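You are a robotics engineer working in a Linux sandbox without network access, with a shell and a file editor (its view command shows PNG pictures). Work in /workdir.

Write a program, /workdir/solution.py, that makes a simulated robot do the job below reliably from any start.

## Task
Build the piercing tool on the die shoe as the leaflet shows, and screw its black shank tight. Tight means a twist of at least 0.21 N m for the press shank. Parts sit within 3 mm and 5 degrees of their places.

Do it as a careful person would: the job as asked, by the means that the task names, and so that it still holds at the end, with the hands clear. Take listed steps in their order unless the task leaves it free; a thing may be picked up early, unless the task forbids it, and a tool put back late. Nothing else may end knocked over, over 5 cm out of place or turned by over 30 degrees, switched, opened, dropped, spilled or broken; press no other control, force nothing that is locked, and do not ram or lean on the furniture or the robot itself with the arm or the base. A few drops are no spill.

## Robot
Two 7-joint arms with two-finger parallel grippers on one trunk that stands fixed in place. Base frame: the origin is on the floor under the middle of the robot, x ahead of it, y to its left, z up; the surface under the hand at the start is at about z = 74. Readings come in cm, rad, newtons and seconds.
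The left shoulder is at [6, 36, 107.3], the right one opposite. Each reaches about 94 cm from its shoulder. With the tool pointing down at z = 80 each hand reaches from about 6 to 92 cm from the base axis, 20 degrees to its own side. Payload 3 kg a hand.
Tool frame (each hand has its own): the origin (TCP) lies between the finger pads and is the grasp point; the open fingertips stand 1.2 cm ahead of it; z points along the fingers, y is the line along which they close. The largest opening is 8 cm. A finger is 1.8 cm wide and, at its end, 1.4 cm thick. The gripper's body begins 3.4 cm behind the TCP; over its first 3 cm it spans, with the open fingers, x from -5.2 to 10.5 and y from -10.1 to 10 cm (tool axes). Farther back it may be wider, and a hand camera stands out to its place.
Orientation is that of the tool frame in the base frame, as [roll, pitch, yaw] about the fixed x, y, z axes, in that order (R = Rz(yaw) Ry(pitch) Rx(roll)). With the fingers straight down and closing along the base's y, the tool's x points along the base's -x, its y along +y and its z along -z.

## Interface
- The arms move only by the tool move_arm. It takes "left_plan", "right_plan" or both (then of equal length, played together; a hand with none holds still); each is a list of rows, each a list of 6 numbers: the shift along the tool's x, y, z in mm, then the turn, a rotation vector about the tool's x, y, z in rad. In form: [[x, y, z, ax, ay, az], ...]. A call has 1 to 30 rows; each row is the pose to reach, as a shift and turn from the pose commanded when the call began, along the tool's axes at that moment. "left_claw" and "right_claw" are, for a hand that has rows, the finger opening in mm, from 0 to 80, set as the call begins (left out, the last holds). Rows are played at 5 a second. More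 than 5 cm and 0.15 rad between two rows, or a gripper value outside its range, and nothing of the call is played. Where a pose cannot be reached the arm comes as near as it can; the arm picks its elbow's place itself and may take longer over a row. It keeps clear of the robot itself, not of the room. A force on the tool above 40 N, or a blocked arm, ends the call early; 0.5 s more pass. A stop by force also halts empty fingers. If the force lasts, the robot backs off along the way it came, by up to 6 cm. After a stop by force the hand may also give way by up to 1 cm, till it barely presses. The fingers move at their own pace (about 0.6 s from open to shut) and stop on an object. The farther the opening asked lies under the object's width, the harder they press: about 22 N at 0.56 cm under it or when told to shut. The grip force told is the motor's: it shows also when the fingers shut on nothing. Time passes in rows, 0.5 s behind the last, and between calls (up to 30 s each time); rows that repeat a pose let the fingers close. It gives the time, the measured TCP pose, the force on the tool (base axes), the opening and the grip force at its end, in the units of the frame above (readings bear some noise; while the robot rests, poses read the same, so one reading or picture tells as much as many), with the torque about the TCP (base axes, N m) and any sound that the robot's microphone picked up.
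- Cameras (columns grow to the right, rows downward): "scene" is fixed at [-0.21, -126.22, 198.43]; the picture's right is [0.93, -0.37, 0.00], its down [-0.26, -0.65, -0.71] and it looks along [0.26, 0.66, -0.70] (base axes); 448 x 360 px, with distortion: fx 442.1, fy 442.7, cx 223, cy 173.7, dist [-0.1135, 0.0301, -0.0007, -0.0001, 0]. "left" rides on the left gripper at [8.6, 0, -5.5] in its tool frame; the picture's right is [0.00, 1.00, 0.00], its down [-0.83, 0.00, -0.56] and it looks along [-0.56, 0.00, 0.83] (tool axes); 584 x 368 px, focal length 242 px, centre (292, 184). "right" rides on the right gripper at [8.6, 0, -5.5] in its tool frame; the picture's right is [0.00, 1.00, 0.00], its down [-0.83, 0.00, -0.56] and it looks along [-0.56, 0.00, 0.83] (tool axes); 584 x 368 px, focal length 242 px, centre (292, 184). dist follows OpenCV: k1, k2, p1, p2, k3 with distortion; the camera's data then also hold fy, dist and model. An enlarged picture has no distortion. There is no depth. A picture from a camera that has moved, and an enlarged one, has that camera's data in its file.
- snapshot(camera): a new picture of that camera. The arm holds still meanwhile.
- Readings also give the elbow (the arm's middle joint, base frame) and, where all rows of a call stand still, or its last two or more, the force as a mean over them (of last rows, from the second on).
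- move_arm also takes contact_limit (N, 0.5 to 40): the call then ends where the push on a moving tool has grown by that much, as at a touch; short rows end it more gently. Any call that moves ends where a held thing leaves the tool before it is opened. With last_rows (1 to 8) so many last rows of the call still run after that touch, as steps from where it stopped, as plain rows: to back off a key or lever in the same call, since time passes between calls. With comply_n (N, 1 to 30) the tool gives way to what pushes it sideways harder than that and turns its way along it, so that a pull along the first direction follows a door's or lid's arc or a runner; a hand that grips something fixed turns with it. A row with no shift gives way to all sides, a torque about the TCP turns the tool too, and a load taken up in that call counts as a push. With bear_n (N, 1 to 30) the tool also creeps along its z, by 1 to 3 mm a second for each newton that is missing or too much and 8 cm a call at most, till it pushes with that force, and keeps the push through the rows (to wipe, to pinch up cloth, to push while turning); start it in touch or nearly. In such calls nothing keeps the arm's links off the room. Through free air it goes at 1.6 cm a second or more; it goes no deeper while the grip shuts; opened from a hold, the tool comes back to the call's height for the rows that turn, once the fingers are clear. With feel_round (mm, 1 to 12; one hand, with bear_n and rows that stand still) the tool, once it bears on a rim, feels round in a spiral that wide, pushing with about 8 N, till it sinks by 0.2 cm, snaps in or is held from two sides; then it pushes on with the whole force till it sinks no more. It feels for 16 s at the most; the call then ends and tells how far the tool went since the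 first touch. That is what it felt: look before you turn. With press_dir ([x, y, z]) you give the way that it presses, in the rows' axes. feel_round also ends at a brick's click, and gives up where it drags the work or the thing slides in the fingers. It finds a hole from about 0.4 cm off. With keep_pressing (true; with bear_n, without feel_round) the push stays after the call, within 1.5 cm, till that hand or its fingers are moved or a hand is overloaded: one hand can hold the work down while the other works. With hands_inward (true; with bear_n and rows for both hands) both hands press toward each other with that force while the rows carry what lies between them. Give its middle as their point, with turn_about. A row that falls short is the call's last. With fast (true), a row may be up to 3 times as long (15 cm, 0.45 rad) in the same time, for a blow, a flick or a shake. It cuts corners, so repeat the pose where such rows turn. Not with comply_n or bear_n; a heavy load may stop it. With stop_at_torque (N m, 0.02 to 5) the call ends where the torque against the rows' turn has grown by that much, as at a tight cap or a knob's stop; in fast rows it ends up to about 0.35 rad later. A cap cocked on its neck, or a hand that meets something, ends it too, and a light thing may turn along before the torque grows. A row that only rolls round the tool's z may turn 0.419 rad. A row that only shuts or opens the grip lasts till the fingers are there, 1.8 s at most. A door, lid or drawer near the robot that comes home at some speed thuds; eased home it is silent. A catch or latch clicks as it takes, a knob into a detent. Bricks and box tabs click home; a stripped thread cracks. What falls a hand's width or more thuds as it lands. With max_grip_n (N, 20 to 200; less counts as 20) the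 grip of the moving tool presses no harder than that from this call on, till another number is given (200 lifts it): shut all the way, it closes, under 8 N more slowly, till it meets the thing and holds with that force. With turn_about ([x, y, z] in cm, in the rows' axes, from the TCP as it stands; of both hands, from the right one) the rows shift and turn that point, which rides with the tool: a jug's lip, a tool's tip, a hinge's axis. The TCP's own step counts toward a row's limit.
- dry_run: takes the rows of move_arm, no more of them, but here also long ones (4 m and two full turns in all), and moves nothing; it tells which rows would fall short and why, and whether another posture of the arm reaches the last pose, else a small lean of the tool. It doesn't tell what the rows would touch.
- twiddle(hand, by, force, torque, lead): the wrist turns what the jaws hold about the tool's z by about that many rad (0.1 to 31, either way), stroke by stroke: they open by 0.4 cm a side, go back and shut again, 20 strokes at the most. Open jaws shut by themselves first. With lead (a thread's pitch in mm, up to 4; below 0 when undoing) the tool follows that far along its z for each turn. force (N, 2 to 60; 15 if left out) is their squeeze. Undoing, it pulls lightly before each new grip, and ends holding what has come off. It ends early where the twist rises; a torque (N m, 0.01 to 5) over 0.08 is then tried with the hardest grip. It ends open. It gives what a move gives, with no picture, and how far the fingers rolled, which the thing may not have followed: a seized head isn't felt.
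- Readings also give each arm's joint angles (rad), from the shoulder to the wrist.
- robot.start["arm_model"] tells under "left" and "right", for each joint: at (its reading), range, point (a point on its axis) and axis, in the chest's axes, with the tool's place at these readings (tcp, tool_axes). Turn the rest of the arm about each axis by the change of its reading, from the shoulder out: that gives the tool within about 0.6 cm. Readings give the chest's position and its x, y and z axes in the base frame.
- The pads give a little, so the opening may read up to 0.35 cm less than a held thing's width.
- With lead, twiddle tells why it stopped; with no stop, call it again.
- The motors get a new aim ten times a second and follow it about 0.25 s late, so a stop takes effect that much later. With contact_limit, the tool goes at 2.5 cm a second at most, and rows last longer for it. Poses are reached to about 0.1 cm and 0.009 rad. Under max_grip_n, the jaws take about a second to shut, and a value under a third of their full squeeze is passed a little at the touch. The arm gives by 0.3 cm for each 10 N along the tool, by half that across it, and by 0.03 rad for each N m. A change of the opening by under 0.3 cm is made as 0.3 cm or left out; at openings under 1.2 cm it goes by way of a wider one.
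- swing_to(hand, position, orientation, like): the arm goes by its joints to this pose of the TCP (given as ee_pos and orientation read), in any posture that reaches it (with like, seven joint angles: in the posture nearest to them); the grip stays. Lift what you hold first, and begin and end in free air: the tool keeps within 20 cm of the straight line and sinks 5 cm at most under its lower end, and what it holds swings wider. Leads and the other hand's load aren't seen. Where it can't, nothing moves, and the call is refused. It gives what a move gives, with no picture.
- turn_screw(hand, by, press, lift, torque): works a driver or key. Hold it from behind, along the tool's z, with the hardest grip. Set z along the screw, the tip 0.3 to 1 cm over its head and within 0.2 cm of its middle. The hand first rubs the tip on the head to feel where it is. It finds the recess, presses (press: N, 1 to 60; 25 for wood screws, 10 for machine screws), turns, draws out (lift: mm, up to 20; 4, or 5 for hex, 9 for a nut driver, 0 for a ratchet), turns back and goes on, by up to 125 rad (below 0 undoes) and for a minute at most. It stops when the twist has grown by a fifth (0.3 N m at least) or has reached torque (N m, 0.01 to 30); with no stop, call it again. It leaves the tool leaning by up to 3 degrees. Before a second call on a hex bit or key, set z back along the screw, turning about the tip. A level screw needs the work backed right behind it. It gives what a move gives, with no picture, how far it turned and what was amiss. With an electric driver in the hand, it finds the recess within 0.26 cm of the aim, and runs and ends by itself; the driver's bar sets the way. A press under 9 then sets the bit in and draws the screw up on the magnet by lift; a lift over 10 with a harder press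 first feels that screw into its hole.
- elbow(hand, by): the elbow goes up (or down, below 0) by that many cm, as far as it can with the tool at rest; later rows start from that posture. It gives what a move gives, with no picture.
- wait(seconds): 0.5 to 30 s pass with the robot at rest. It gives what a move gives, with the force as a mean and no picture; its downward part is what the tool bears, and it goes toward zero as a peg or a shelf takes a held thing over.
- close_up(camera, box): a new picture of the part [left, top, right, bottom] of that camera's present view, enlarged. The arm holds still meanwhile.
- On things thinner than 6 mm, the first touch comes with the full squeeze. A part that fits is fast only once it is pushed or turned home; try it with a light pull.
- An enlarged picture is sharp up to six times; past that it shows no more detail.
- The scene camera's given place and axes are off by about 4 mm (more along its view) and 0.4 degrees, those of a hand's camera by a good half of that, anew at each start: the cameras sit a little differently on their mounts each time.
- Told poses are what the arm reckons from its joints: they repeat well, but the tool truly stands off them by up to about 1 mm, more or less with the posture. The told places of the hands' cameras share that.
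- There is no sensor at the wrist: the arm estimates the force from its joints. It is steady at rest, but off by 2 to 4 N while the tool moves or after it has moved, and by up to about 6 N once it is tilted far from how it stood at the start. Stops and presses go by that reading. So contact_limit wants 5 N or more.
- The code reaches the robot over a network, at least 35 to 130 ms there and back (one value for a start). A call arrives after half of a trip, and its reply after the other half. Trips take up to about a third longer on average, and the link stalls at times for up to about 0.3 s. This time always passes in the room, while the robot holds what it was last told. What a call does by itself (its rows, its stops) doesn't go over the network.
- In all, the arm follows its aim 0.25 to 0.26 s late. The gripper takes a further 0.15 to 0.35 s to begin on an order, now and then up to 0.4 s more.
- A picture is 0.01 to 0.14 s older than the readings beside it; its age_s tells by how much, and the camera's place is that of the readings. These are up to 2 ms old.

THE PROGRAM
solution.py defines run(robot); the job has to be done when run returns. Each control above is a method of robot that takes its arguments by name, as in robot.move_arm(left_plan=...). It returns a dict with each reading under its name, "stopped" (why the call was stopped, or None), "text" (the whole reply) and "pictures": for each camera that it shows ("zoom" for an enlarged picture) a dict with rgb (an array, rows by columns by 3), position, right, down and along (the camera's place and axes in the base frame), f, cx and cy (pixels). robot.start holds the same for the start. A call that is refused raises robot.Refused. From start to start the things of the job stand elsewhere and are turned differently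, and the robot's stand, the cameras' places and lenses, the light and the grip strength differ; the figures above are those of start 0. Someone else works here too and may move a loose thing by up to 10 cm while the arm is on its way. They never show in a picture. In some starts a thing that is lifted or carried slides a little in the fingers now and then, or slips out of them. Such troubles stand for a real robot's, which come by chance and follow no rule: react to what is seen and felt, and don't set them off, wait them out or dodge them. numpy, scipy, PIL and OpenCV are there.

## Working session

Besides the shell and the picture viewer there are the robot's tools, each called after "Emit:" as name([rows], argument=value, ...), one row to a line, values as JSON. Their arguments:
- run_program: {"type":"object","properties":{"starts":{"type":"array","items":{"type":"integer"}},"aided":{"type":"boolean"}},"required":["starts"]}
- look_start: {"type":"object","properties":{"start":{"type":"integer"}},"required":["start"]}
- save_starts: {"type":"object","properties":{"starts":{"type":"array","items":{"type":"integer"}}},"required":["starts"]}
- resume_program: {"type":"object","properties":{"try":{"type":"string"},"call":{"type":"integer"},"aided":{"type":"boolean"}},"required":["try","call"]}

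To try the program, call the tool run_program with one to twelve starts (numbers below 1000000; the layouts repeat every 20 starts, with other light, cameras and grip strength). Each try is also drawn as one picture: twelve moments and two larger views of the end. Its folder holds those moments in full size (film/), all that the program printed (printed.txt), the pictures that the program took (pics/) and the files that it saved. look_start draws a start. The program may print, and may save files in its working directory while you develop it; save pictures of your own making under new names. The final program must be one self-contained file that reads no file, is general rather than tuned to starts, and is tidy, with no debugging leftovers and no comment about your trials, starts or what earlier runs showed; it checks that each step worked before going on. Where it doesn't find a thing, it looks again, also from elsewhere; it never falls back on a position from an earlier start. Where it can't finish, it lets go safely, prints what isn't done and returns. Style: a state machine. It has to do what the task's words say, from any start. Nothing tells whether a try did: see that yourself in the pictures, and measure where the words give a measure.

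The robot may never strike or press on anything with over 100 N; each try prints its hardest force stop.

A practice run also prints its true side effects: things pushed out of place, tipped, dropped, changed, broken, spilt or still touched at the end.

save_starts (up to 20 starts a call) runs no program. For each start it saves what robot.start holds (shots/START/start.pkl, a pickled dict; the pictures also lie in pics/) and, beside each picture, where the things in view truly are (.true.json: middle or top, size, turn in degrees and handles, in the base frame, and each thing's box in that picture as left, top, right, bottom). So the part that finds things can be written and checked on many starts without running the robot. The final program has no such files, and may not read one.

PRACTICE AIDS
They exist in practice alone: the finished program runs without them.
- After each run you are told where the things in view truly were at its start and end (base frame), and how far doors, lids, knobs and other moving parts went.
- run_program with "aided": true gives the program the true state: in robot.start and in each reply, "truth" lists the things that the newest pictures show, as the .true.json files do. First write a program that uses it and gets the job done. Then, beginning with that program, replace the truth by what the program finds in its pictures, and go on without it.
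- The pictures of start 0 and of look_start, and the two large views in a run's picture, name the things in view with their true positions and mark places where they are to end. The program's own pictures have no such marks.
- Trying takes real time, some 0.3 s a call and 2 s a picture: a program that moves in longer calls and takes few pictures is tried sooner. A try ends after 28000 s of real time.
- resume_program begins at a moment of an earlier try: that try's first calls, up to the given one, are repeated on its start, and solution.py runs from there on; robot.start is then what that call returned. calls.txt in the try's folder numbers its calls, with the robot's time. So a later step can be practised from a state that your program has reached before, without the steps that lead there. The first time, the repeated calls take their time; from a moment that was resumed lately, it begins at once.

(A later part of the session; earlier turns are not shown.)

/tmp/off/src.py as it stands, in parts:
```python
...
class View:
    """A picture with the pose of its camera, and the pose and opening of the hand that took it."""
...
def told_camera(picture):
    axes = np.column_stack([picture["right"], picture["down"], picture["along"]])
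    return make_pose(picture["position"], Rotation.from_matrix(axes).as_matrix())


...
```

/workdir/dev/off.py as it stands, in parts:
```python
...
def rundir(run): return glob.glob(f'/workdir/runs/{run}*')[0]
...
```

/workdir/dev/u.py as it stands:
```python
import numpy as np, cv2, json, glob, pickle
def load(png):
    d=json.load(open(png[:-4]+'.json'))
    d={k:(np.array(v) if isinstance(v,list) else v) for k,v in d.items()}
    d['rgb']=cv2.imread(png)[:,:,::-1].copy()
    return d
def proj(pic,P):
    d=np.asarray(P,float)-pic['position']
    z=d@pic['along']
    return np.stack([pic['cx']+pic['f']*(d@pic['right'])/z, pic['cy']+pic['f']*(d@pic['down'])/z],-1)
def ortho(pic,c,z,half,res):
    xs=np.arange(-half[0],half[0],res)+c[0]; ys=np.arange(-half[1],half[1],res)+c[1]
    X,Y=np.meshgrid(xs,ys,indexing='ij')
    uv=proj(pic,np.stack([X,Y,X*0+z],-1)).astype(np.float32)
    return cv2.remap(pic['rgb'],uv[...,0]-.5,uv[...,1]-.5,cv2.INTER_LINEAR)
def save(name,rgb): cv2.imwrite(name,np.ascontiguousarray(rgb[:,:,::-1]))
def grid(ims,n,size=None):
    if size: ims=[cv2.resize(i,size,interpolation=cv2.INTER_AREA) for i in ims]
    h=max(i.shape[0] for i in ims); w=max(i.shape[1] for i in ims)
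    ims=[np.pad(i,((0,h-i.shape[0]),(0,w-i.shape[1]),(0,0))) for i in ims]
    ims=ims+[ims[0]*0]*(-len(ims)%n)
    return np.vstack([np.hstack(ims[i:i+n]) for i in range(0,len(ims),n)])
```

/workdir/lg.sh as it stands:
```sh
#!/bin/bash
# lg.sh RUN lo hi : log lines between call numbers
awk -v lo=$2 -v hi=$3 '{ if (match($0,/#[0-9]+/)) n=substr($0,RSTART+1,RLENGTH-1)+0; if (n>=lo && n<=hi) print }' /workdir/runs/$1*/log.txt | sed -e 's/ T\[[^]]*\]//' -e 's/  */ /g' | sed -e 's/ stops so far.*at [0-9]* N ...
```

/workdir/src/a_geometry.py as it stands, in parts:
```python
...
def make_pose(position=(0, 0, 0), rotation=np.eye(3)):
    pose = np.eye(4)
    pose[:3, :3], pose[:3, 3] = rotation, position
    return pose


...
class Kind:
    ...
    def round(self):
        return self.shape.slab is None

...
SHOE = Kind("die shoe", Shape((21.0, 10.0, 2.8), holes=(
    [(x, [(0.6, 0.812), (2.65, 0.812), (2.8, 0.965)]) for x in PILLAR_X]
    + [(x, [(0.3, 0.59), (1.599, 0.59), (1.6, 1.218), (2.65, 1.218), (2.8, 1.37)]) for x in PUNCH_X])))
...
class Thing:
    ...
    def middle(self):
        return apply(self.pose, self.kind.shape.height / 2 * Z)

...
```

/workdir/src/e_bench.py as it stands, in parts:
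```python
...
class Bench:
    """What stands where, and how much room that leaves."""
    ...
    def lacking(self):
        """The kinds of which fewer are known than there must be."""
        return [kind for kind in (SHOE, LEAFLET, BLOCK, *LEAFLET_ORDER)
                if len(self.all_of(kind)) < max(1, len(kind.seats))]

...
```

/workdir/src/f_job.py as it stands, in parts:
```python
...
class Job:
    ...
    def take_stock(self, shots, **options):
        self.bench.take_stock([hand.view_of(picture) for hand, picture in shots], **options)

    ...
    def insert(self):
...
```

```bash
cd /workdir && tail -n +301 src/f_job.py; cat dev/hooks.py; cat mk.sh res.sh
```

```text
        self.measure(part, 0.5)
        pose = self.grasp.pose
        self.go(shifted(pose, 3 * Z))
        self.go(pose, shift=0.5, contact_limit=12)
        hand.set_fingers(0, max_grip_n=20 if part.kind is SPRING else 200)
        self.grip = inverse(hand.pose @ spin(-self.grasp.skew)) @ part.pose
        self.grip[1, 3] -= Thing(part.kind, self.grip).middle[1]
        self.go(shifted(hand.aim, 3.5 * Z), shift=0.8)
        return self.carry if self.grasp.aim == SEAT else self.put_down

    # ---- putting

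    def let_go(self):
        hand = self.hand
        hand.set_fingers(self.grasp.width + SLACK)
        self.grip = None
        back = hand.pose @ make_pose(-2 * Z)
        self.go(back, raised_to(back, max(self.bench.top + 17.5, back[2, 3] + 4)), shift=2.5, settle=1)

    def put_down(self):
        """Sets the part down where it can be taken well: upright if it was scooped up, else as it was."""
        hand, part, bench = self.hand, self.part, self.bench
        if self.grasp.aim != STAND:     # a scooped part shows the camera its end alone
            self.measure_grip()
        lying = part.lying and self.grasp.aim != STAND
        if self.grasp.aim == STAND and self.grip[0, 2] < 0:
            self.grip = self.grip @ make_pose(part.kind.shape.height * Z, turn(0, np.pi))
        options = []
        for cost, pose in bench.spots(part, lying):
            cost += hand.strain(pose @ inverse(self.grip))
            if lying:
                cost += hand.strain(tool_pose(pose[:3, 3], heading(-pose[:3, 2]), SCOOP))
            options.append((cost, pose))
        rated = []
        for cost, pose in sorted(options, key=lambda option: option[0])[:400]:
            tool = self.setting_down(pose)
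            cost += bench.crowding(tool, self.grasp.width + SLACK, self.others, 0.8)
            if cost < np.inf:
                later = bench.free_grasps(Thing(part.kind, pose), self.others + bench.finished_tool(part.kind))
                rated.append((cost + min([grasp.cost for grasp in later if grasp.aim != MOVE] + [9]), tool, pose))
            if len(rated) == 25:
                break
        for _, tool, pose in sorted(rated, key=lambda option: option[0]):
            if self.reaches(tool):
                self.travel(shifted(tool, 1.2 * Z))
                hand.move(shifted(tool, -0.18 * Z), shift=0.25, contact_limit=8)
                part.pose = pose
                self.let_go()
                return self.next_step
        raise Setback(f"there is no room to put the {part.kind.name} down")

    def setting_down(self, pose):
        """The tool pose that sets the held part down there; a short part is left to settle by itself."""
        tool = pose @ inverse(self.grip)
        if apply(tool, gripper_skin(4.0))[:, 2].min() < self.bench.top + 0.3 and tool_angles(tool)[1] > 0.9:
            tool = tool_pose(tool[:3, 3], tool_angles(tool)[0], 0.87)
        return shifted(tool, max(0, self.bench.top + 0.15 - apply(tool, gripper_skin(4.0))[:, 2].min()) * Z)

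    def seat(self):
        """Where the part of the present step belongs."""
        kind, x = self.steps[0]
        seat = self.bench.seat(kind, x)
        if kind in (PUNCH, SHANK):
            seat[:2, 3] += (self.bench.all_of(HOLDER)[0].pose - self.bench.shoe.pose)[:2, 3]
        return seat

    def home(self):
        """The tool pose in which the held part sits in its seat."""
        return self.seat() @ spin(self.spin) @ inverse(self.grip)

    def entry(self):
        """The tool pose in which the held part first meets its hole or pillar."""
        return shifted(self.home(), (self.part.kind.entry - self.part.kind.seat) * Z)

    def carry(self):
        hand, kind, bench = self.hand, self.part.kind, self.bench
        options = []
        for self.spin in np.arange(24) * np.pi / 12 if kind.round else (0, np.pi):
            pose = bench.lowest_clear(self.home(), kind, self.others)
            cost = bench.crowding(pose, kind.width + SLACK, self.others, 0.2) + hand.strain(pose) + pose[2, 3]
            if cost < np.inf and abs(tool_angles(pose)[1]) < 0.25:
                options.append((cost + 0.3 * abs(tool_angles(pose)[0]), self.spin, pose))
        for _, self.spin, pose in sorted(options, key=lambda option: option[0]):
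            over = shifted(self.entry(), 2.0 * Z)
            if self.reaches(over, pose):
                self.travel(over)
                return self.line_up
        return self.put_down

    def line_up(self):
        """Brings the part just over its hole or pillar."""
        before = self.grip
        if not self.measure_grip():
            raise Setback(f"the {self.part.kind.name} is not seen in the fingers")
        slide = as_step(self.grip @ inverse(before))
        if norm(slide[:3]) > 0.5 or norm(slide[3:]) > 0.06:
            self.setbacks.append(f"the {self.part.kind.name} slides in the fingers")
            return self.carry
        self.go(shifted(self.entry(), 1.1 * Z))
        self.go(shifted(self.entry(), 0.4 * Z))
        return self.set_on if self.part.kind is SHANK else self.insert

    def insert(self):
        hand, part = self.hand, self.part
        end = self.bench.lowest_clear(self.home(), part.kind, self.others)
        hand.move(end, shift=0.2 if part.kind is BUTTON else 0.35, contact_limit=8 if part.kind is BUTTON else 12)
        short, depth = hand.pose[2, 3] - end[2, 3], self.entry()[2, 3] - hand.pose[2, 3]
        tight = depth > {BUTTON: 0.17, PILLAR: 1.2}.get(part.kind, np.inf)
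        if not self.holding():
            raise Setback(f"the {part.kind.name} slipped out")
        if not tight and short > 0.4:
            return self.back_off
        part.pose = self.seat()
        self.let_go()
        return self.press if tight and short > 0.25 else self.check

    def back_off(self):
        """Lifts a part that did not go in, to line it up anew; every other time it is gripped anew, too."""
        self.go(raised_to(self.hand.aim, self.entry()[2, 3] + 2.0), shift=0.8, settle=1)
        self.setbacks.append(f"the {self.part.kind.name} does not go in")
        return self.line_up if len(self.setbacks) % 3 else self.put_down

    def press(self):
        """Pushes a tight part home with the shut fingertips, slowly, since it creeps in."""
        hand, part = self.hand, self.part
        top = apply(self.seat(), part.kind.shape.height * Z)
        home = tool_pose(top + FINGERTIP * Z, tool_angles(hand.aim)[0])
        hand.set_fingers(0)
        self.travel(shifted(home, 1.5 * Z))
        hand.move(shifted(home, 0.3 * Z), shift=0.15, settle=2)
        for _ in range(16):
            force, short = hand.read("ft_force")[2], hand.pose[2, 3] - home[2, 3]
            if force > (20 if short < 0.08 else 35) or short < -0.4 or hand.reading["stopped"]:
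                break
            hand.move(shifted(hand.aim, -(0.18 if short > 0.25 else 0.12) * Z), settle=3)
        self.go(shifted(home, 2 * Z), raised_to(home, max(self.bench.top + 17.5, home[2, 3] + 4)), settle=1)
        hand.set_fingers(part.kind.width + SLACK)
        if abs(short) > 0.2:
            raise Setback(f"the {part.kind.name} could not be pressed home")
        return self.check

    def height_over_seat(self):
        """Looks for the part in or over its seat and updates its pose."""
        part = self.part
        seat = Thing(part.kind, self.seat())
        sighting = Sighting(seat, self.look_at(seat), self.others).search([Z], 2.0).search([X, Y, Z], 0.15)
        sighting.refine([0.05, 0.05, 0.2, 0.01, 0.01, 0.005 * (not part.kind.round)])
        if sighting.score < SEEN:
            raise Setback(f"the {part.kind.name} is not in its place")
        part.pose = sighting.pose
        return part.pose[2, 3] - seat.pose[2, 3]

    def check(self):
        if self.height_over_seat() > 0.3:
            raise Setback(f"the {self.part.kind.name} is not home")
        self.part.built_in = True
        self.steps.pop(0)
        self.setbacks, self.tried = [], []
        return self.next_step

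    # ---- screwing

    def set_on(self):
        """Sets the shank on its stud."""
        hand, entry = self.hand, self.entry()
        hand.move(shifted(entry, -1.3 * Z), shift=0.15, contact_limit=7)
        if entry[2, 3] - hand.pose[2, 3] < 0.3 or not self.holding():
            return self.back_off
        self.part.pose = raised_to(self.seat(), (hand.pose @ self.grip)[2, 3])
        return self.screw

    def straddle(self):
        """Puts the open fingers round the shank on its stud, with the tool's axis along the thread."""
        hand = self.hand
        pose = tool_pose(np.r_[self.seat()[:2, 3], self.part.pose[2, 3] + SHANK.grip], tool_angles(hand.aim)[0])
        hand.set_fingers(SHANK.width + SPARE)
        self.grip = None
        if norm((pose - hand.pose)[:3, 3]) > 2:
            self.travel(shifted(pose, 3 * Z))
        self.go(pose, shift=0.5, contact_limit=12, settle=1)

    def twiddle(self, way, torque):
        """Turns the shank in or out; returns the twist at which that ended, 0 if it still ran freely."""
        hand = self.hand
        hand.note(self.robot.twiddle(hand=hand.side, by=31 * way, force=22, torque=torque, lead=THREAD_PITCH * way))
        if "rose to the torque" in hand.reading["text"]:
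            return torque
        slip = re.search(r"at about ([0-9.]+) N m", hand.reading["text"])
        return float(slip[1]) if slip else 0.0

    def screw(self):
        """Turns the shank in until the twist has been felt twice."""
        self.straddle()
        felt = 0
        for _ in range(6):
            felt += felt < 2 and self.twiddle(1, TWIST) > TIGHT
        self.let_go()
        if self.height_over_seat() > 0.3 and felt:
            return self.unscrew
        if felt < 2:
            raise Setback("the press shank did not get tight")
        return self.check

    def unscrew(self):
        """Takes a shank off again that jammed before it was home."""
        self.straddle()
        self.twiddle(-1, 2 * TWIST)
        self.grip = inverse(tool_pose(SHANK.grip * Z))
        self.go(shifted(self.hand.aim, 1.5 * Z), shift=0.5, contact_limit=10)
        raise Setback("the press shank jammed on its thread")

    # ---- when something goes wrong

    def recover(self):
        """Gets the hand clear and takes a fresh look: round the hand first, then over the whole table."""
        hand, bench = self.hand, self.bench
        if any(hand.shoe is None for hand in self.hands):
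            return self.survey
        if bench.area is None:
            self.shots = self.sweep()
            return self.find_parts
        if self.holding():
            self.hand.move(shifted(hand.aim, 1.5 * Z), shift=1.0)
            return self.put_down
        x, y, _ = hand.pose[:3, 3]
        if self.grasp:
            hand.set_fingers(max(hand.opening, self.grasp.opening))
            bench.things = [thing for thing in bench.things if thing is not self.part or thing.built_in]
        self.grasp = self.grip = None
        self.rise(30)
        x = np.clip(x - 4, 36, bench.shoe.pose[0, 3] + 6)
        shots = [self.shoot_from(x + dx, y + hand.sign * dy, pitch, 34)
                 for dx, dy, pitch in ((-4, -9, 0.35), (5, 0, 0.42), (-4, 9, 0.3))]
        self.take_stock(shots, least=0.5)
        if bench.lacking():
            self.take_stock(self.sweep())
        self.park(self.hand)
        return self.next_step

    def give_up(self):
        print("Not done:", ", ".join(kind.name for kind, _ in self.steps), "-", self.setbacks[-1])
        if self.holding():
            self.hand.move(raised_to(self.hand.aim, self.bench.top + 1.5), shift=0.4, contact_limit=8)
            self.let_go()
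        return self.finish

    def finish(self):
        self.park(self.hand)


def run(robot):
    Job(robot).run()


# ======================================================================= dev hooks
import pickle, time, traceback, sys
np.set_printoptions(precision=2, suppress=True, linewidth=200)
_LOG = open('log.txt', 'w')
_SIGHT = []
def log(*a):
    print(*a, file=_LOG, flush=True)
def _fmt(T):
    return f"{T[:3,3]} rv{Rotation.from_matrix(T[:3,:3]).as_rotvec()*100}"
class Spy:
    def __init__(s, robot):
        s.r = robot; s.start = robot.start; s.Refused = robot.Refused; s.n = 0; s.truth = robot.start.get('truth'); s.t = 0
    def __getattr__(s, name):
        f = getattr(s.r, name)
        def call(**k):
            try: o = f(**k)
            except s.Refused as e: log('REFUSED', name, e); print('refused', e); s.n += 1; raise
            s.n += 1
            if o.get('truth'): s.truth = o['truth']
            s.t = o.get('time', s.t)
            side = k.get('hand') or ('left' if 'left_plan' in k else 'right')
            opts = {a: b for a, b in k.items() if not a.endswith('_plan')}
            if name == 'dry_run':
                if 'every row' not in o['text']: log(f'    #{s.n} dry {side}', o['text'][:150])
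            elif name in ('close_up', 'snapshot'):
                for p in o['pictures'].values(): p['n'] = s.n; p['truth'] = o.get('truth')
            else:
                extra = [l for l in o['text'].split('\n') if not l.startswith(('time', 'left_', 'right_', 'chest', 'stops so far', 'left joints', 'right joints'))]
                extra = [l.replace('; the commanded pose now lies on the row\'s line, as far along as the tool got', '').replace('the force on the tool changed by as much as was asked', 'contact') for l in extra]
                T = make_pose(o[side + '_ee_pos'], Rotation.from_euler('xyz', o[side + '_orientation']).as_matrix())
                log(f"    #{s.n} {o['time']:.0f}s {name if name!='move_arm' else ''} {side[0]} {opts or ''} p{T[:3,3]} a{tool_angles(T)*(1,100,100)} F{np.array(o[side+'_ft_force'])} T{np.array(o[side+'_torque'])} o{o[side+'_opening']} g{o[side+'_gripper_force']} el{o[side+'_elbow'][2]:.0f}", *extra)
            return o
        return call
_refine = Sighting.refine
def refine(self, spread, frame=None):
    before = self.__dict__.get('first')
    out = _refine(self, spread, frame)
    if sys._getframe(1).f_code.co_name not in ('calibrate',):
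        d = self.pose[:3, 3] - self.first[:3, 3]
        rv = Rotation.from_matrix(self.pose[:3, :3] @ inverse(self.first[:3, :3])).as_rotvec()
        log(f"  SEE {sys._getframe(1).f_code.co_name} {self.kind.name} sc {self.score:.2f} n {[e.shape[1] for _, e in self.shown]} at {self.pose[:3,3]} d {d} r {rv*100}")
        for k, (v, e) in enumerate(self.shown[:2]):
            im = v.rgb[:, :, ::-1].copy()
            for u in v.project(apply(self.pose, e[0])): cv2.circle(im, tuple(np.round(u * 16).astype(int)), 14, (0, 255, 0), -1, cv2.LINE_AA, 4)
            cv2.putText(im, f"{JOB.robot.n} {sys._getframe(1).f_code.co_name} {self.score:.2f}", (3, 18), 0, .6, (255, 255, 0), 2)
            cv2.imwrite(f'fit_{JOB.robot.n:04d}_{k}.jpg', im)
    return out
Sighting.refine = refine
_sinit = Sighting.__init__
def sinit(self, thing, *a, **k):
    self.first = thing.pose; _sinit(self, thing, *a, **k)
Sighting.__init__ = sinit
_cal = Hand.calibrate
def cal(self, *a):
    ok = _cal(self, *a); log('CAL', self.side, ok, 'mount', self.mount[:3, 3], 'off', self.offset, 'lens', _fmt(self.lens), 'shoe', _fmt(self.shoe) if ok else None); return ok
Hand.calibrate = cal
_mg = Job.measure_grip
def mg(self, *a):
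    g = self.grip.copy(); ok = _mg(self, *a)
    log('  GRIP', self.grip[:3, 3], 'was', g[:3, 3], 'turn', Rotation.from_matrix(self.grip[:3, :3] @ g[:3, :3].T).as_rotvec() * 100)
    return ok
Job.measure_grip = mg
_view_of = Hand.view_of
VIEWS = []
def view_of(self, picture):
    v = _view_of(self, picture); VIEWS.append((picture.get('n'), self.side, v.camera, v.tool, v.opening, v.focal, v.centre)); return v
Hand.view_of = view_of
NAMES = {'guide pillar': PILLAR, 'die button': BUTTON, 'bronze pillar collar': COLLAR, 'red rubber spring': SPRING, 'piercing punch': PUNCH, 'yellow stripper plate': STRIPPER,
         'punch plate': HOLDER, 'blue top plate': TOP, 'press shank': SHANK, 'die shoe': SHOE, 'pillar block': BLOCK, 'leaflet': LEAFLET}
def true_thing(t):
    k = NAMES[t['name']]; yaw = np.radians(t['yaw'])
    if k is LEAFLET:
        R = turn(yaw, 0, np.radians(60)); foot = np.array([t['centre'][0], t['centre'][1], 74]) - turn(yaw) @ (0, 9.65, 0)
        return Thing(k, make_pose(foot + R @ (0, 15.3, -8), R))
    R = turn(yaw, np.radians(t['tilt']))
    return Thing(k, make_pose(np.array(t['centre']) - R[:, 2] * k.shape.height / 2, R))
import io, base64, zlib
RESUME = None
class _P(pickle.Pickler):
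    def persistent_id(s, o):
        if isinstance(o, Kind): return ('g', [k for k, v in globals().items() if v is o][0])
        if isinstance(o, Spy): return ('robot',)
        if isinstance(o, type) and globals().get(o.__name__) is o and o.__module__ == Job.__module__: return ('g', o.__name__)
        if isinstance(o, np.ndarray) and o.size > 100000: return ('zeros', o.shape)
class _U(pickle.Unpickler):
    def persistent_load(s, p):
        return globals()[p[1]] if p[0] == 'g' else s.robot if p[0] == 'robot' else np.zeros(p[1], np.uint8)
SNAPS = {}
def snap(job, state):
    b = io.BytesIO(); _P(b, 4).dump((job, state.__name__)); SNAPS.setdefault(job.robot.n, zlib.compress(b.getvalue()))
def run(robot):
    global JOB
    spy = Spy(robot)
    if RESUME:
        u = _U(io.BytesIO(zlib.decompress(base64.b64decode(RESUME[1])))); u.robot = spy; spy.n = RESUME[0]
        job, name = u.load(); state = getattr(job, name)
        spy.start = {**job.hands[0].reading, **robot.start, 'pictures': {h.side: h.whole_view for h in job.hands}}
        for k, v in Job(spy).__dict__.items(): job.__dict__.setdefault(k, v)
        for h in job.hands:
            for k, v in Hand(spy, h.side).__dict__.items(): h.__dict__.setdefault(k, v)
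            if 'left_ee_pos' in robot.start: h.reading = robot.start
    else:
        job = Job(spy); state = job.survey
    JOB = job
    t0 = time.time()
    try:
        while state:
            log(f'STATE {state.__name__} {job.part.kind.name + " " + job.grasp.aim if job.part else ""} #{job.robot.n} real {time.time()-t0:.0f} cpu {time.process_time():.0f}')
            snap(job, state)
            if STOP and STOP(job, state): break
            state = job.step(state) if hasattr(job, 'step') else state()
    except Exception as e:
        log(traceback.format_exc()); print('FAILED', repr(e))
    pickle.dump(VIEWS, open('views.pkl', 'wb')); pickle.dump(SNAPS, open('snaps.pkl', 'wb'))
STOP = lambda job, state: len(job.setbacks) > 4
_Sinit = Setback.__init__
def _si(self, *a): _Sinit(self, *a); log('SETBACK', *a); print('setback', JOB.robot.n, *a)
Setback.__init__ = _si
#!/bin/bash
# usage: mk.sh [extra dev files]; "mk.sh final" builds without hooks
cd /workdir
cat src/[a-z]_*.py > solution.py
if [ "$1" != final ]; then cat dev/hooks.py "$@" >> solution.py; fi
python3 -m py_compile solution.py && wc -l solution.py
#!/bin/bash
# usage: res.sh TRY CALL [dev files]: builds solution.py that resumes from that state snapshot
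cd /workdir; t=$1; c=$2; shift; shift
./mk.sh "$@"
python3 - "$t" "$c" <<'PY' >> solution.py
import pickle,base64,sys,glob
d=glob.glob(f'runs/{sys.argv[1]}*')[0]
s=pickle.load(open(d+'/snaps.pkl','rb')); c=int(sys.argv[2])
print(f"RESUME = ({c}, {base64.b64encode(s[c])!r})")
PY
```

```bash
cd /workdir && cat dev/off.py t2.py; ls runs/032_start37/pics | head -80; cat runs/032_start37/log.txt | head -40; free -m
```

```text
"""offline helper: exec the current sources, load state snapshots"""
import glob, os, pickle, zlib, io, sys, numpy as np
os.makedirs('/tmp/off', exist_ok=True); os.chdir('/tmp/off')
sys.path.insert(0, '/workdir/dev')
import types
M = types.ModuleType('solution'); sys.modules['solution'] = M
_src = ''.join(open(f).read() for f in sorted(glob.glob('/workdir/src/[a-z]_*.py'))) + open('/workdir/dev/hooks.py').read()
open('/tmp/off/src.py', 'w').write(_src)
exec(compile(_src, '/tmp/off/src.py', 'exec'), M.__dict__)
globals().update({k: v for k, v in M.__dict__.items() if not k.startswith('__')})
def rundir(run): return glob.glob(f'/workdir/runs/{run}*')[0]
def snapshot(run, call):
    s = pickle.load(open(rundir(run) + '/snaps.pkl', 'rb'))
    u = M._U(io.BytesIO(zlib.decompress(s[call]))); u.robot = types.SimpleNamespace(n=0)
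    job, name = u.load(); M.JOB = job
    return job
import cv2
def views_of(run):
    d = rundir(run); out = {}
    for n, side, camera, tool, opening, focal, centre in pickle.load(open(d + '/views.pkl', 'rb')):
        out[n] = (side, camera, tool, opening, focal, centre)
    return out
def view(run, n, vs=None):
    side, camera, tool, opening, focal, centre = (vs or views_of(run))[n]
    f = zoom_files(run)[n]
    return View({'rgb': cv2.imread(f)[:, :, ::-1].copy(), 'f': focal, 'cx': centre[0] + .5, 'cy': centre[1] + .5}, camera, tool, opening)

def zoom_files(run):
    d = rundir(run)
    calls = [int(l.split()[0]) for l in open(d + '/calls.txt') if 'close_up' in l]
    files = sorted(glob.glob(d + '/pics/*_zoom.png'), key=lambda f: int(os.path.basename(f).split('_')[0]))
    return dict(zip(calls[::-1], files[::-1]))
def survey(run, calibrated=True):
    """the survey views of a run and the true things"""
    d = rundir(run); sv = pickle.load(open(d + '/survey.pkl', 'rb')); vs = {}
    for n, *rest in pickle.load(open(d + '/views.pkl', 'rb')):
        if calibrated or n not in vs: vs[n] = rest
    truth = {}
    for _, n, tr in sv:
        for t in tr or []: truth[t['name'], round(t['centre'][0]), round(t['centre'][1])] = t
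    return [view(run, n, vs) for _, n, _ in sv], [true_thing(t) for t in truth.values() if t['name'] in NAMES], list(truth.values())
def draw(v, things, others=()):
    im = v.rgb[:, :, ::-1].copy()
    for t in things:
        e = v.visible_edges(t, others)
        if e.shape[1]:
            for u in v.project(apply(t.pose, e[0])): cv2.circle(im, tuple(np.round(u * 16).astype(int)), 9, (0, 255, 0), -1, cv2.LINE_AA, 4)
    return im
from u import grid
def sweep_views(run, lo=0, hi=29):
    vs = views_of(run)
    return [view(run, n, vs) for n in sorted(vs) if lo <= n <= hi]
import sys,re,time; sys.path.insert(0,'/workdir/dev')
from off import *
for r in sys.argv[1:]:
    vs=sweep_views(r); t0=time.time()
    b=Bench(); b.top=74.05; b.take_stock(vs,[SHOE]); vs=sweep_views(r); b.take_stock(vs); vs=sweep_views(r)
    print(r,round(time.time()-t0),[k.name for k in b.lacking()],*[f"{t.kind.name.split()[-1][:4]}{t.middle[:2].round().astype(int).tolist()}{b.sight(t,vs).belief*100:.0f}".replace(' ','') for t in b.things if t.kind.round])
    # strongest false fits that remain
    for t in b.things:
        for v in vs: v.explain(t)
    table=Relief(vs,b.top); f=[(p*s.belief,s) for p,s in b.candidates([k for k in LEAFLET_ORDER],vs,table,12) if not b.taken(Thing(s.kind,s.pose))]
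    print('   false:',*[f"{s.kind.name.split()[-1][:4]}{'L'*bool(Thing(s.kind,s.pose).lying)}{s.pose[:3,3].round().astype(int).tolist()}{x*100:.0f}n{len(s.shown)}".replace(' ','') for x,s in sorted(f,key=lambda p:-p[0])[:6]])
000_left.json
000_left.png
000_right.json
000_right.png
000_scene.json
000_scene.png
006_zoom.json
006_zoom.png
008_zoom.json
008_zoom.png
011_zoom.json
011_zoom.png
013_zoom.json
013_zoom.png
015_zoom.json
015_zoom.png
018_zoom.json
018_zoom.png
023_zoom.json
023_zoom.png
025_zoom.json
025_zoom.png
027_zoom.json
027_zoom.png
030_zoom.json
030_zoom.png
032_zoom.json
032_zoom.png
034_zoom.json
034_zoom.png
037_zoom.json
037_zoom.png
038_zoom.json
038_zoom.png
040_zoom.json
040_zoom.png
041_zoom.json
041_zoom.png
044_zoom.json
044_zoom.png
045_zoom.json
045_zoom.png
047_zoom.json
047_zoom.png
048_zoom.json
048_zoom.png
051_zoom.json
051_zoom.png
052_zoom.json
052_zoom.png
056_zoom.json
056_zoom.png
057_zoom.json
057_zoom.png
060_zoom.json
060_zoom.png
061_zoom.json
061_zoom.png
063_zoom.json
063_zoom.png
064_zoom.json
064_zoom.png
067_zoom.json
067_zoom.png
068_zoom.json
068_zoom.png
070_zoom.json
070_zoom.png
071_zoom.json
071_zoom.png
STATE survey  #0 real 0 cpu 0
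    #1 3s  l  p[ 38.    62.01 109.3 ] a[-0.    0.   -0.36] F[-0.3  0.2  0. ] T[-0.08 -0.05  0.02] o8.0 g0.1 el139
    #2 7s  r  p[ 38.07 -61.95 109.31] a[-0.    0.    0.04] F[-1.1 -0.3 -0.9] T[ 0.07  0.   -0.04] o8.0 g0.1 el139
    #3 8s  l  p[ 38.01  62.01 109.29] a[0.   0.   0.06] F[ 0.1  0.4 -0.4] T[-0.14 -0.01 -0.04] o8.0 g0.0 el139
    #4 10s  l  p[ 38.58  36.05 105.53] a[-0.   41.9   0.04] F[ 0.2  0.8 -1. ] T[-0.2   0.    0.05] o8.0 g0.1 el140
    #6 12s  l  p[ 50.91  36.1  106.57] a[-0.   25.3   0.04] F[ 0.1 -0.2 -0.7] T[-0.06 -0.07 -0.07] o8.0 g0.1 el140
    #8 13s  l  p[ 61.08  36.11 107.88] a[-0.    8.4   0.36] F[-0.8  1.1  0.6] T[-0.32 -0.09 -0.03] o8.0 g0.0 el138
    #10 15s  l  p[ 61.13  12.04 107.83] a[ 0.    7.8  -0.16] F[-0.1  1.2 -0.4] T[-0.28 -0.09 -0.01] o8.0 g0.1 el137
    #12 17s  l  p[ 50.89  12.14 106.55] a[ 0.   24.4  -0.16] F[ 0.7  0.6 -1.1] T[-0.18  0.2   0.  ] o8.0 g0.0 el139
    #14 19s  l  p[ 38.58  12.12 105.51] a[ 0.   41.7  -0.04] F[ 0.8 -0.1 -0.5] T[ 0.02 -0.03 -0.02] o8.0 g0.1 el140
    #16 22s  l  p[ 37.97  62.   109.29] a[ 0.    0.5  -0.76] F[-0.3 -0.8  0.3] T[-0.01 -0.15 -0.01] o8.0 g0.0 el138
    #17 23s  r  p[ 38.   -62.02 109.3 ] a[-0.    0.    0.04] F[ 0.3  0.4 -0.3] T[-0.07  0.09  0.02] o8.0 g0.0 el139
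    #18 26s  r  p[ 38.58 -35.87 105.6 ] a[ 0.   41.9  -0.16] F[ 0.2 -0.7 -1.1] T[ 0.12 -0.04 -0.03] o8.0 g0.1 el140
    #20 27s  r  p[ 50.9  -35.95 106.76] a[ 0.   24.8  -0.16] F[ 0.3 -0.3 -1.7] T[-0.02  0.04 -0.07] o8.0 g0.1 el140
    #22 29s  r  p[ 61.02 -35.89 107.98] a[-0.    8.4   0.04] F[-0.3 -0.4 -1.7] T[ 0.04  0.07 -0.08] o8.0 g0.2 el138
    #24 31s  r  p[ 61.06 -11.91 107.97] a[-0.    8.2   0.04] F[ 0.   0.  -2.5] T[-0.02  0.07  0.  ] o8.0 g0.0 el137
    #26 33s  r  p[ 50.91 -11.98 106.73] a[-0.01 25.    0.16] F[-1.3  0.5 -0.9] T[-0.11 -0.18  0.19] o8.0 g0.1 el139
    #28 34s  r  p[ 38.56 -12.   105.62] a[ 0.   42.1  -0.04] F[ 0.8  1.1 -0.6] T[ 0.01 -0.03  0.03] o8.0 g0.1 el140
STATE calibrate  #29 real 38 cpu 7
    #30 43s  r  p[42.17 -5.09 91.99] a[ 0.71 54.8   0.26] F[-0.3 -1.1 -0.5] T[-0.01 -0.21 -0.24] o8.0 g0.0 el135
    #33 48s  r  p[42.18 -5.12 90.96] a[ 2.3   0.2  -0.36] F[-2.7  0.  -1.3] T[-0.02 -0.18  0.1 ] o8.0 g0.1 el138
    #36 51s  r  p[42.22 -5.12 85.98] a[ 0.71  0.5  -0.36] F[-1.8 -1.7 -0.9] T[0.21 0.   0.12] o8.0 g0.0 el137
    #39 54s  r  p[42.14 -5.13 91.06] a[-0.39 -0.2  -0.06] F[-0.1 -0.3 -2.9] T[ 0.2   0.1  -0.02] o8.0 g0.1 el138
    #42 58s  r  p[42.16 -5.11 91.03] a[  0.7  -19.7   -0.06] F[-0.5 -0.9 -2.7] T[0.2  0.14 0.11] o8.0 g0.0 el139
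CAL right True mount [ 8.57  0.   -5.43] off [ 0.08 -0.08 -0.08] lens [-0.   -0.11  0.18] rv[ 0.42  0.04 -0.29] shoe [42.   -4.96 74.01] rv[ -0.    -0.   157.18]
    #45 64s  r  p[ 38.08 -62.11 109.21] a[ 0.01 -0.1  -0.06] F[-2.2  0.8 -1.1] T[-0.01 -0.03  0.02] o8.0 g0.1 el139
    #46 69s  l  p[42.   -4.9  91.84] a[-0.85 55.5   0.36] F[ 1.  -0.2 -0.2] T[ 0.01  0.06 -0.03] o8.0 g0.1 el131
    #49 73s  l  p[42.01 -4.96 90.92] a[-2.45  0.2  -0.06] F[0.2 0.  0.4] T[-0.13 -0.14 -0.14] o8.0 g0.1 el136
    #52 77s  l  p[42.   -4.95 85.91] a[-0.85  0.2   0.36] F[-0.8  0.2  1.2] T[-0.21 -0.12 -0.11] o8.0 g0.0 el134
    #55 80s  l  p[42.   -4.91 90.97] a[ 0.25 -0.4  -0.16] F[-0.7 -0.3 -1.2] T[-0.07 -0.15 -0.01] o8.0 g0.0 el136
    #58 83s  l  p[42.02 -4.93 91.  ] a[ -0.85 -20.2    0.16] F[-2.1  1.6  0.1] T[-0.3  -0.36 -0.09] o8.0 g0.1 el137
CAL left True mount [ 8.56 -0.01 -5.53] off [ 0.03 -0.07 -0.05] lens [ 0.17 -0.08 -0.15] rv[-0.22  0.13  0.17] shoe [41.99 -5.01 74.04] rv[  0.04  -0.04 156.91]
STATE find_parts  #60 real 79 cpu 12
               total        used        free      shared  buff/cache   available
Mem:            3984         328        3671          13         205        3656
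Swap:              0           0           0
```

View /workdir/runs/032_start37/film.png

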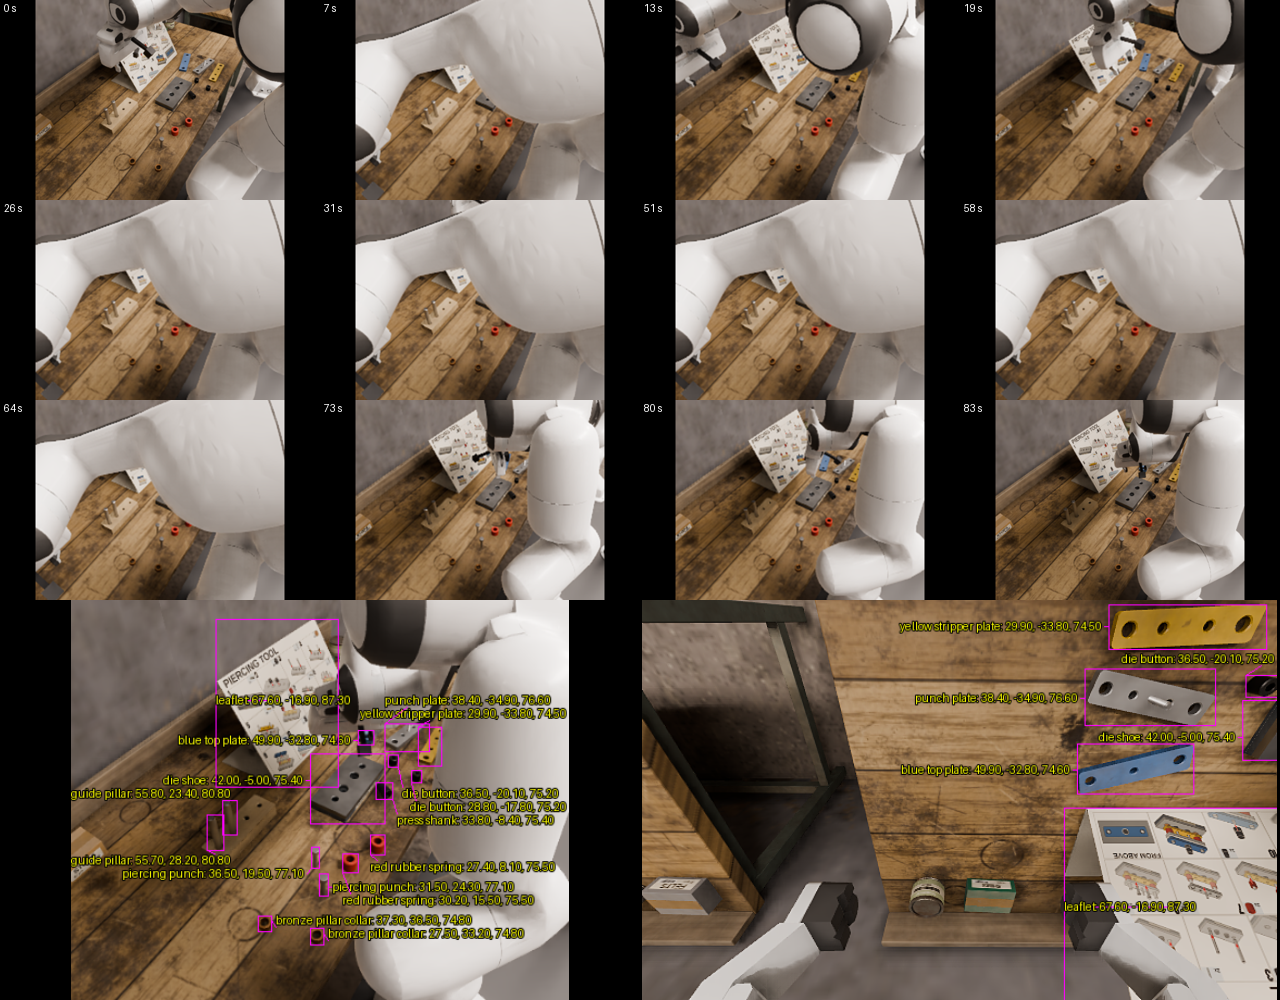

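```bash
cd /workdir && cat runs/032_start37/printed.txt; cat > t3.py <<'E'
import sys,re,time,json,resource; sys.path.insert(0,'/workdir/dev')
from off import *
d=rundir(sys.argv[1])
def told_views():
    out=[]
    for f in sorted(glob.glob(d+'/pics/*_zoom.png'))[:12]:
        j=json.load(open(f[:-3]+'json')); j['rgb']=cv2.imread(f)[:,:,::-1].copy()
        cam=told_camera(j); out.append(View(j,cam,cam@make_pose((0,0,-50)),8.0))
    return out
vs=told_views(); t0=time.time()
b=Bench(); b.top=74.05; b.take_stock(vs,[SHOE]); print(time.time()-t0, resource.getrusage(0).ru_maxrss/1e3)
vs=told_views(); b.take_stock(vs); print(time.time()-t0, resource.getrusage(0).ru_maxrss/1e3)
print([k.name for k in b.lacking()],*[f"{t.kind.name.split()[-1][:4]}{t.middle[:2].round().astype(int).tolist()}" for t in b.things])
E
python3 t3.py 032_start37; grep -h "STATE" runs/032_start3[268]/log.txt | grep -A1 find_parts
```

```text
2.7810025215148926 344.72
37.34076142311096 1168.972
[] shoe[42, -5] plat[30, -34] plat[50, -33] leaf[69, -17] plat[39, -35] bloc[56, 21] butt[37, -20] butt[29, -18] coll[27, 33] pill[56, 28] spri[28, 8] spri[30, 15] punc[37, 19] coll[37, 36] punc[32, 24] pill[56, 23] shan[34, -8]
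STATE find_parts  #60 real 86 cpu 13
STATE next_step  #60 real 140 cpu 45
--
STATE find_parts  #60 real 81 cpu 13
STATE next_step  #60 real 147 cpu 54
--
STATE find_parts  #60 real 85 cpu 13
STATE next_step  #60 real 135 cpu 39
```

```bash
cd /workdir && ./lg.sh 032_start38 60 130 210 | grep -v "dry " | cut -c1-200
```

```text
STATE find_parts #60 real 85 cpu 13
STATE next_step #60 real 135 cpu 39
 #61 119s l p[ 37.99 61.99 109.32] a[ 0. -0.2 -0.36] F[ 1.1 -1.1 0.1] o8.0 g0.0 el138
STATE approach die button seat #62 real 153 cpu 39
 #63 120s r {'right_claw': 36.0} p[ 37.91 -61.96 109.31] a[-0. 0.2 -0.16] F[ 0.9 -0.1 -0.5] o3.62 g0.0 el139
 #64 127s r p[36.31 3.78 82.55] a[0.64 0. 0.16] F[ 0.6 -0.7 0.5] o3.62 g0.0 el135
 #65 130s r p[27.4 19.2 89.01] a[ 0.79 0. -0.16] F[ 1. -0.4 -0.5] o3.62 g0.0 el134
 SEE measure die button sc 0.92 n [203] at [27.56 19.24 74.02] d [ 0.07 0.01 -0. ] r [-0.01 -0.07 -0. ]
STATE take die button seat #66 real 160 cpu 39
 #67 131s r p[27.49 19.2 81.18] a[ 0.79 0. -0.16] F[ 1.2 -2. 0. ] o3.62 g0.0 el130
 SEE measure die button sc 0.87 n [201] at [27.52 19.22 74. ] d [-0.04 -0.01 -0.02] r [-0.03 -0.06 0. ]
 #69 132s r p[27.53 19.22 79.62] a[ 0.79 0. -0.16] F[ 0.8 -1.8 -0.5] o3.62 g0.1 el129
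 #70 134s r {'contact_limit': 12} p[27.49 19.18 76.62] a[ 0.79 0. -0.16] F[ 1.6 -0.5 0.5] o3.62 g0.0 el127
 #71 135s r {'right_claw': 0.0, 'max_grip_n': 200} p[27.49 19.18 76.63] a[ 0.79 0. -0.16] F[ 1.9 -0.7 0.6] o2.29 g36.4 el127
 #72 136s r p[27.5 19.2 80.15] a[ 0.79 0. -0.16] F[ 0.3 0. -0.4] o2.29 g35.9 el130
STATE carry die button seat #72 real 166 cpu 40
 #74 140s r p[41.98 -2.22 81.41] a[ 0.01 -0.2 -0.16] F[ 2. -0.4 -0.5] o2.29 g36.5 el134
STATE line_up die button seat #74 real 170 cpu 40
 SEE measure_grip die button sc 0.83 n [153] at [42.04 -2.2 78.82] d [-0. 0. 0.03] r [ 0.07 -0.28 0. ]
 GRIP [-0.05 0. 2.6 ] was [-0.05 0. 2.63] turn [-0.06 -0.28 -0. ]
 #76 142s r p[42.01 -2.18 80.46] a[-0. 0.7 -0.36] F[ 1.2 -0.7 -0.9] o2.29 g35.9 el134
 #77 142s r p[42.02 -2.19 79.8 ] a[-0. 0.3 0.36] F[ 1.5 -1.2 -0.3] o2.29 g36.1 el134
STATE insert die button seat #77 real 173 cpu 40
 #78 144s r {'contact_limit': 8} p[42.02 -2.11 79.22] a[-0. 0.3 0.16] F[-0.1 -0.4 0.7] o2.29 g36.3 el133 stopped in row 6 (right hand): contact
 #79 146s r {'right_claw': 30.999999999999996} p[42.02 -2.11 79.22] a[-0. 0.3 0.16] F[-0.1 -0.1 0.8] o3.07 g0.2 el133
 #80 148s r p[42.02 -2.12 91.54] a[-0. 0.3 0.16] F[ 0.3 -0.1 -0.6] o3.07 g0.1 el138
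STATE press die button seat #80 real 177 cpu 40
 #81 149s r {'right_claw': 0.0} p[42.03 -2.13 91.53] a[-0. 0.3 0.16] F[ 0.3 -0.1 -0.5] o0.0 g28.0 el138
 #82 151s r p[42.03 -2.23 80.71] a[-0. 0.3 0.16] F[ 1.4 -1.3 -0.5] o0.0 g28.0 el134
 #83 154s r p[42.06 -2.27 80.2 ] a[-0. 0.3 0.36] F[-4.4 -6.1 16.7] o0.0 g28.2 el134
 #84 155s r p[42.04 -2.26 80.19] a[-0. -0.2 -0.16] F[-5.4 -8.3 21.4] o0.0 g27.9 el134
 #85 156s r p[42.04 -2.26 80.19] a[-0. -0.2 -0.16] F[-5.9 -9.1 24.3] o0.0 g28.0 el134
 #86 158s r p[42.04 -2.26 80.19] a[-0. -0.4 0.06] F[ -7.1 -10.5 29.2] o0.0 g27.4 el134
 #87 159s r p[42.03 -2.27 80.18] a[-0. -0.4 0.06] F[ -8.5 -11.8 34.2] o0.0 g28.5 el134
 #88 160s r p[42.11 -2.21 80.09] a[ 0. -0.2 0.06] F[ 1.4 -0.9 -0.1] o0.99 g1.1 el134 stopped in row 3 (right hand): the force on the tool passed its limit at 45 N (the readings are from after the stop
 #89 162s r p[41.97 -2.24 91.59] a[-0. -0.4 0.06] F[ 1.3 -1.1 0.9] o0.0 g0.1 el138
 #90 163s r {'right_claw': 30.999999999999996} p[41.97 -2.24 91.58] a[-0. -0.4 0.06] F[ 1.2 -1.2 0.9] o3.1 g0.1 el138
SETBACK the die button could not be pressed home
STATE recover die button seat #90 real 200 cpu 40
 #91 164s r {'right_claw': 36.0} p[41.97 -2.24 91.58] a[-0. -0.4 0.06] F[ 1.3 -1.2 0.9] o3.6 g0.0 el138
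 #92 165s r p[ 42.03 -2.25 104.02] a[-0. -0.3 0.16] F[0.8 0.1 0.9] o3.6 g0.1 el140
 #93 167s r p[40.15 6.79 99.98] a[-0. 35.3 -0.56] F[ 0.4 -0.9 0.1] o3.6 g0.0 el136
 #95 168s r p[48.58 -2.22 99.52] a[ 0. 41.9 -0.16] F[ 1.7 -0.6 0.5] o3.6 g0.0 el136
 #97 170s r p[ 40.56 -11.29 100.25] a[-0. 29.8 0.16] F[ 0.7 -1.8 0.2] o3.6 g0.1 el140
 #99 174s r p[ 40.58 -11.22 104.02] a[ 0. 29.7 0.16] F[ 0.5 -1.1 1.6] o3.6 g0.2 el140
 #100 176s r p[ 38.5 -30. 101.48] a[ 0. 42.4 -0.04] F[1.3 0.7 1.4] o3.6 g0.0 el140
 #102 178s r p[ 50.95 -29.99 102.59] a[-0.01 25.3 -0.16] F[ 1.1 -1.5 0.1] o3.6 g0.0 el140
 #104 180s r p[ 61.11 -30. 103.88] a[-0. 8. -0.16] F[ 0.3 -1.4 0.7] o3.6 g0.1 el138
 #106 182s r p[ 61.12 -6. 103.89] a[-0. 8. -0.16] F[ 1. -0.1 0.9] o3.6 g0.0 el135
 #108 184s r p[ 50.88 -6.05 102.62] a[ 0. 25. 0.66] F[ 0.8 -1.1 -0.5] o3.6 g0.1 el137
 #110 185s r p[ 38.6 -6.03 101.6 ] a[-0. 41.7 -0.16] F[ 0.5 -1.4 0.6] o3.6 g0.0 el139
 #112 189s r p[ 38.05 -62.07 109.34] a[ 0. 0.5 -0.16] F[ 0. -0.1 -0.1] o3.6 g0.0 el137
 #113 190s l p[ 37.97 62.02 109.35] a[-0. -0.2 -0.16] F[ 0.4 -1.8 0.4] o8.0 g0.1 el138
 #114 192s l p[ 38.58 41.93 101.61] a[-0. 41.9 -0.16] F[-0.4 -0.8 -1. ] o8.0 g0.1 el140
 #116 194s l p[ 51. 42.01 102.57] a[-0. 25. -0.06] F[-0.6 -3.5 0.4] o8.0 g0.0 el139
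 #118 195s l p[ 61.13 41.99 103.93] a[-0. 7.9 -0.06] F[-3. -1. -0.4] o8.0 g0.1 el138
 #120 198s l p[ 61.09 17.99 103.85] a[-0. 7.9 -0.06] F[ 0.5 -0.9 -0.7] o8.0 g0.1 el137
 #122 199s l p[ 50.93 18.02 102.66] a[-0. 25.3 -0.16] F[ 0.2 -2.9 0.2] o8.0 g0.1 el139
 #124 201s l p[ 38.59 17.95 101.54] a[ 0. 42.2 0.36] F[ 0.9 -2.2 0. ] o8.0 g0.1 el140
 #126 213s l p[ 37.91 62. 109.29] a[-0. -0.2 -0.16] F[-0.8 -2.3 -0.4] o8.0 g0.1 el138
STATE next_step #126 real 249 cpu 53
SETBACK the die button was not found
STATE recover #126 real 249 cpu 53
 #127 214s l p[ 37.94 61.98 109.29] a[ 0. -0.4 0.16] F[-1. -2.6 -0.4] o8.0 g0.1 el138
 #128 215s l p[38.08 52.99 99.94] a[ 0. 35.3 -0.06] F[-0.1 -0.6 1.1] o8.0 g0.0 el140
 #130 217s l p[46.63 61.96 99.55] a[ 0.01 41.5 0.16] F[-0.6 -1.9 1.3] o8.0 g0.1 el138
```

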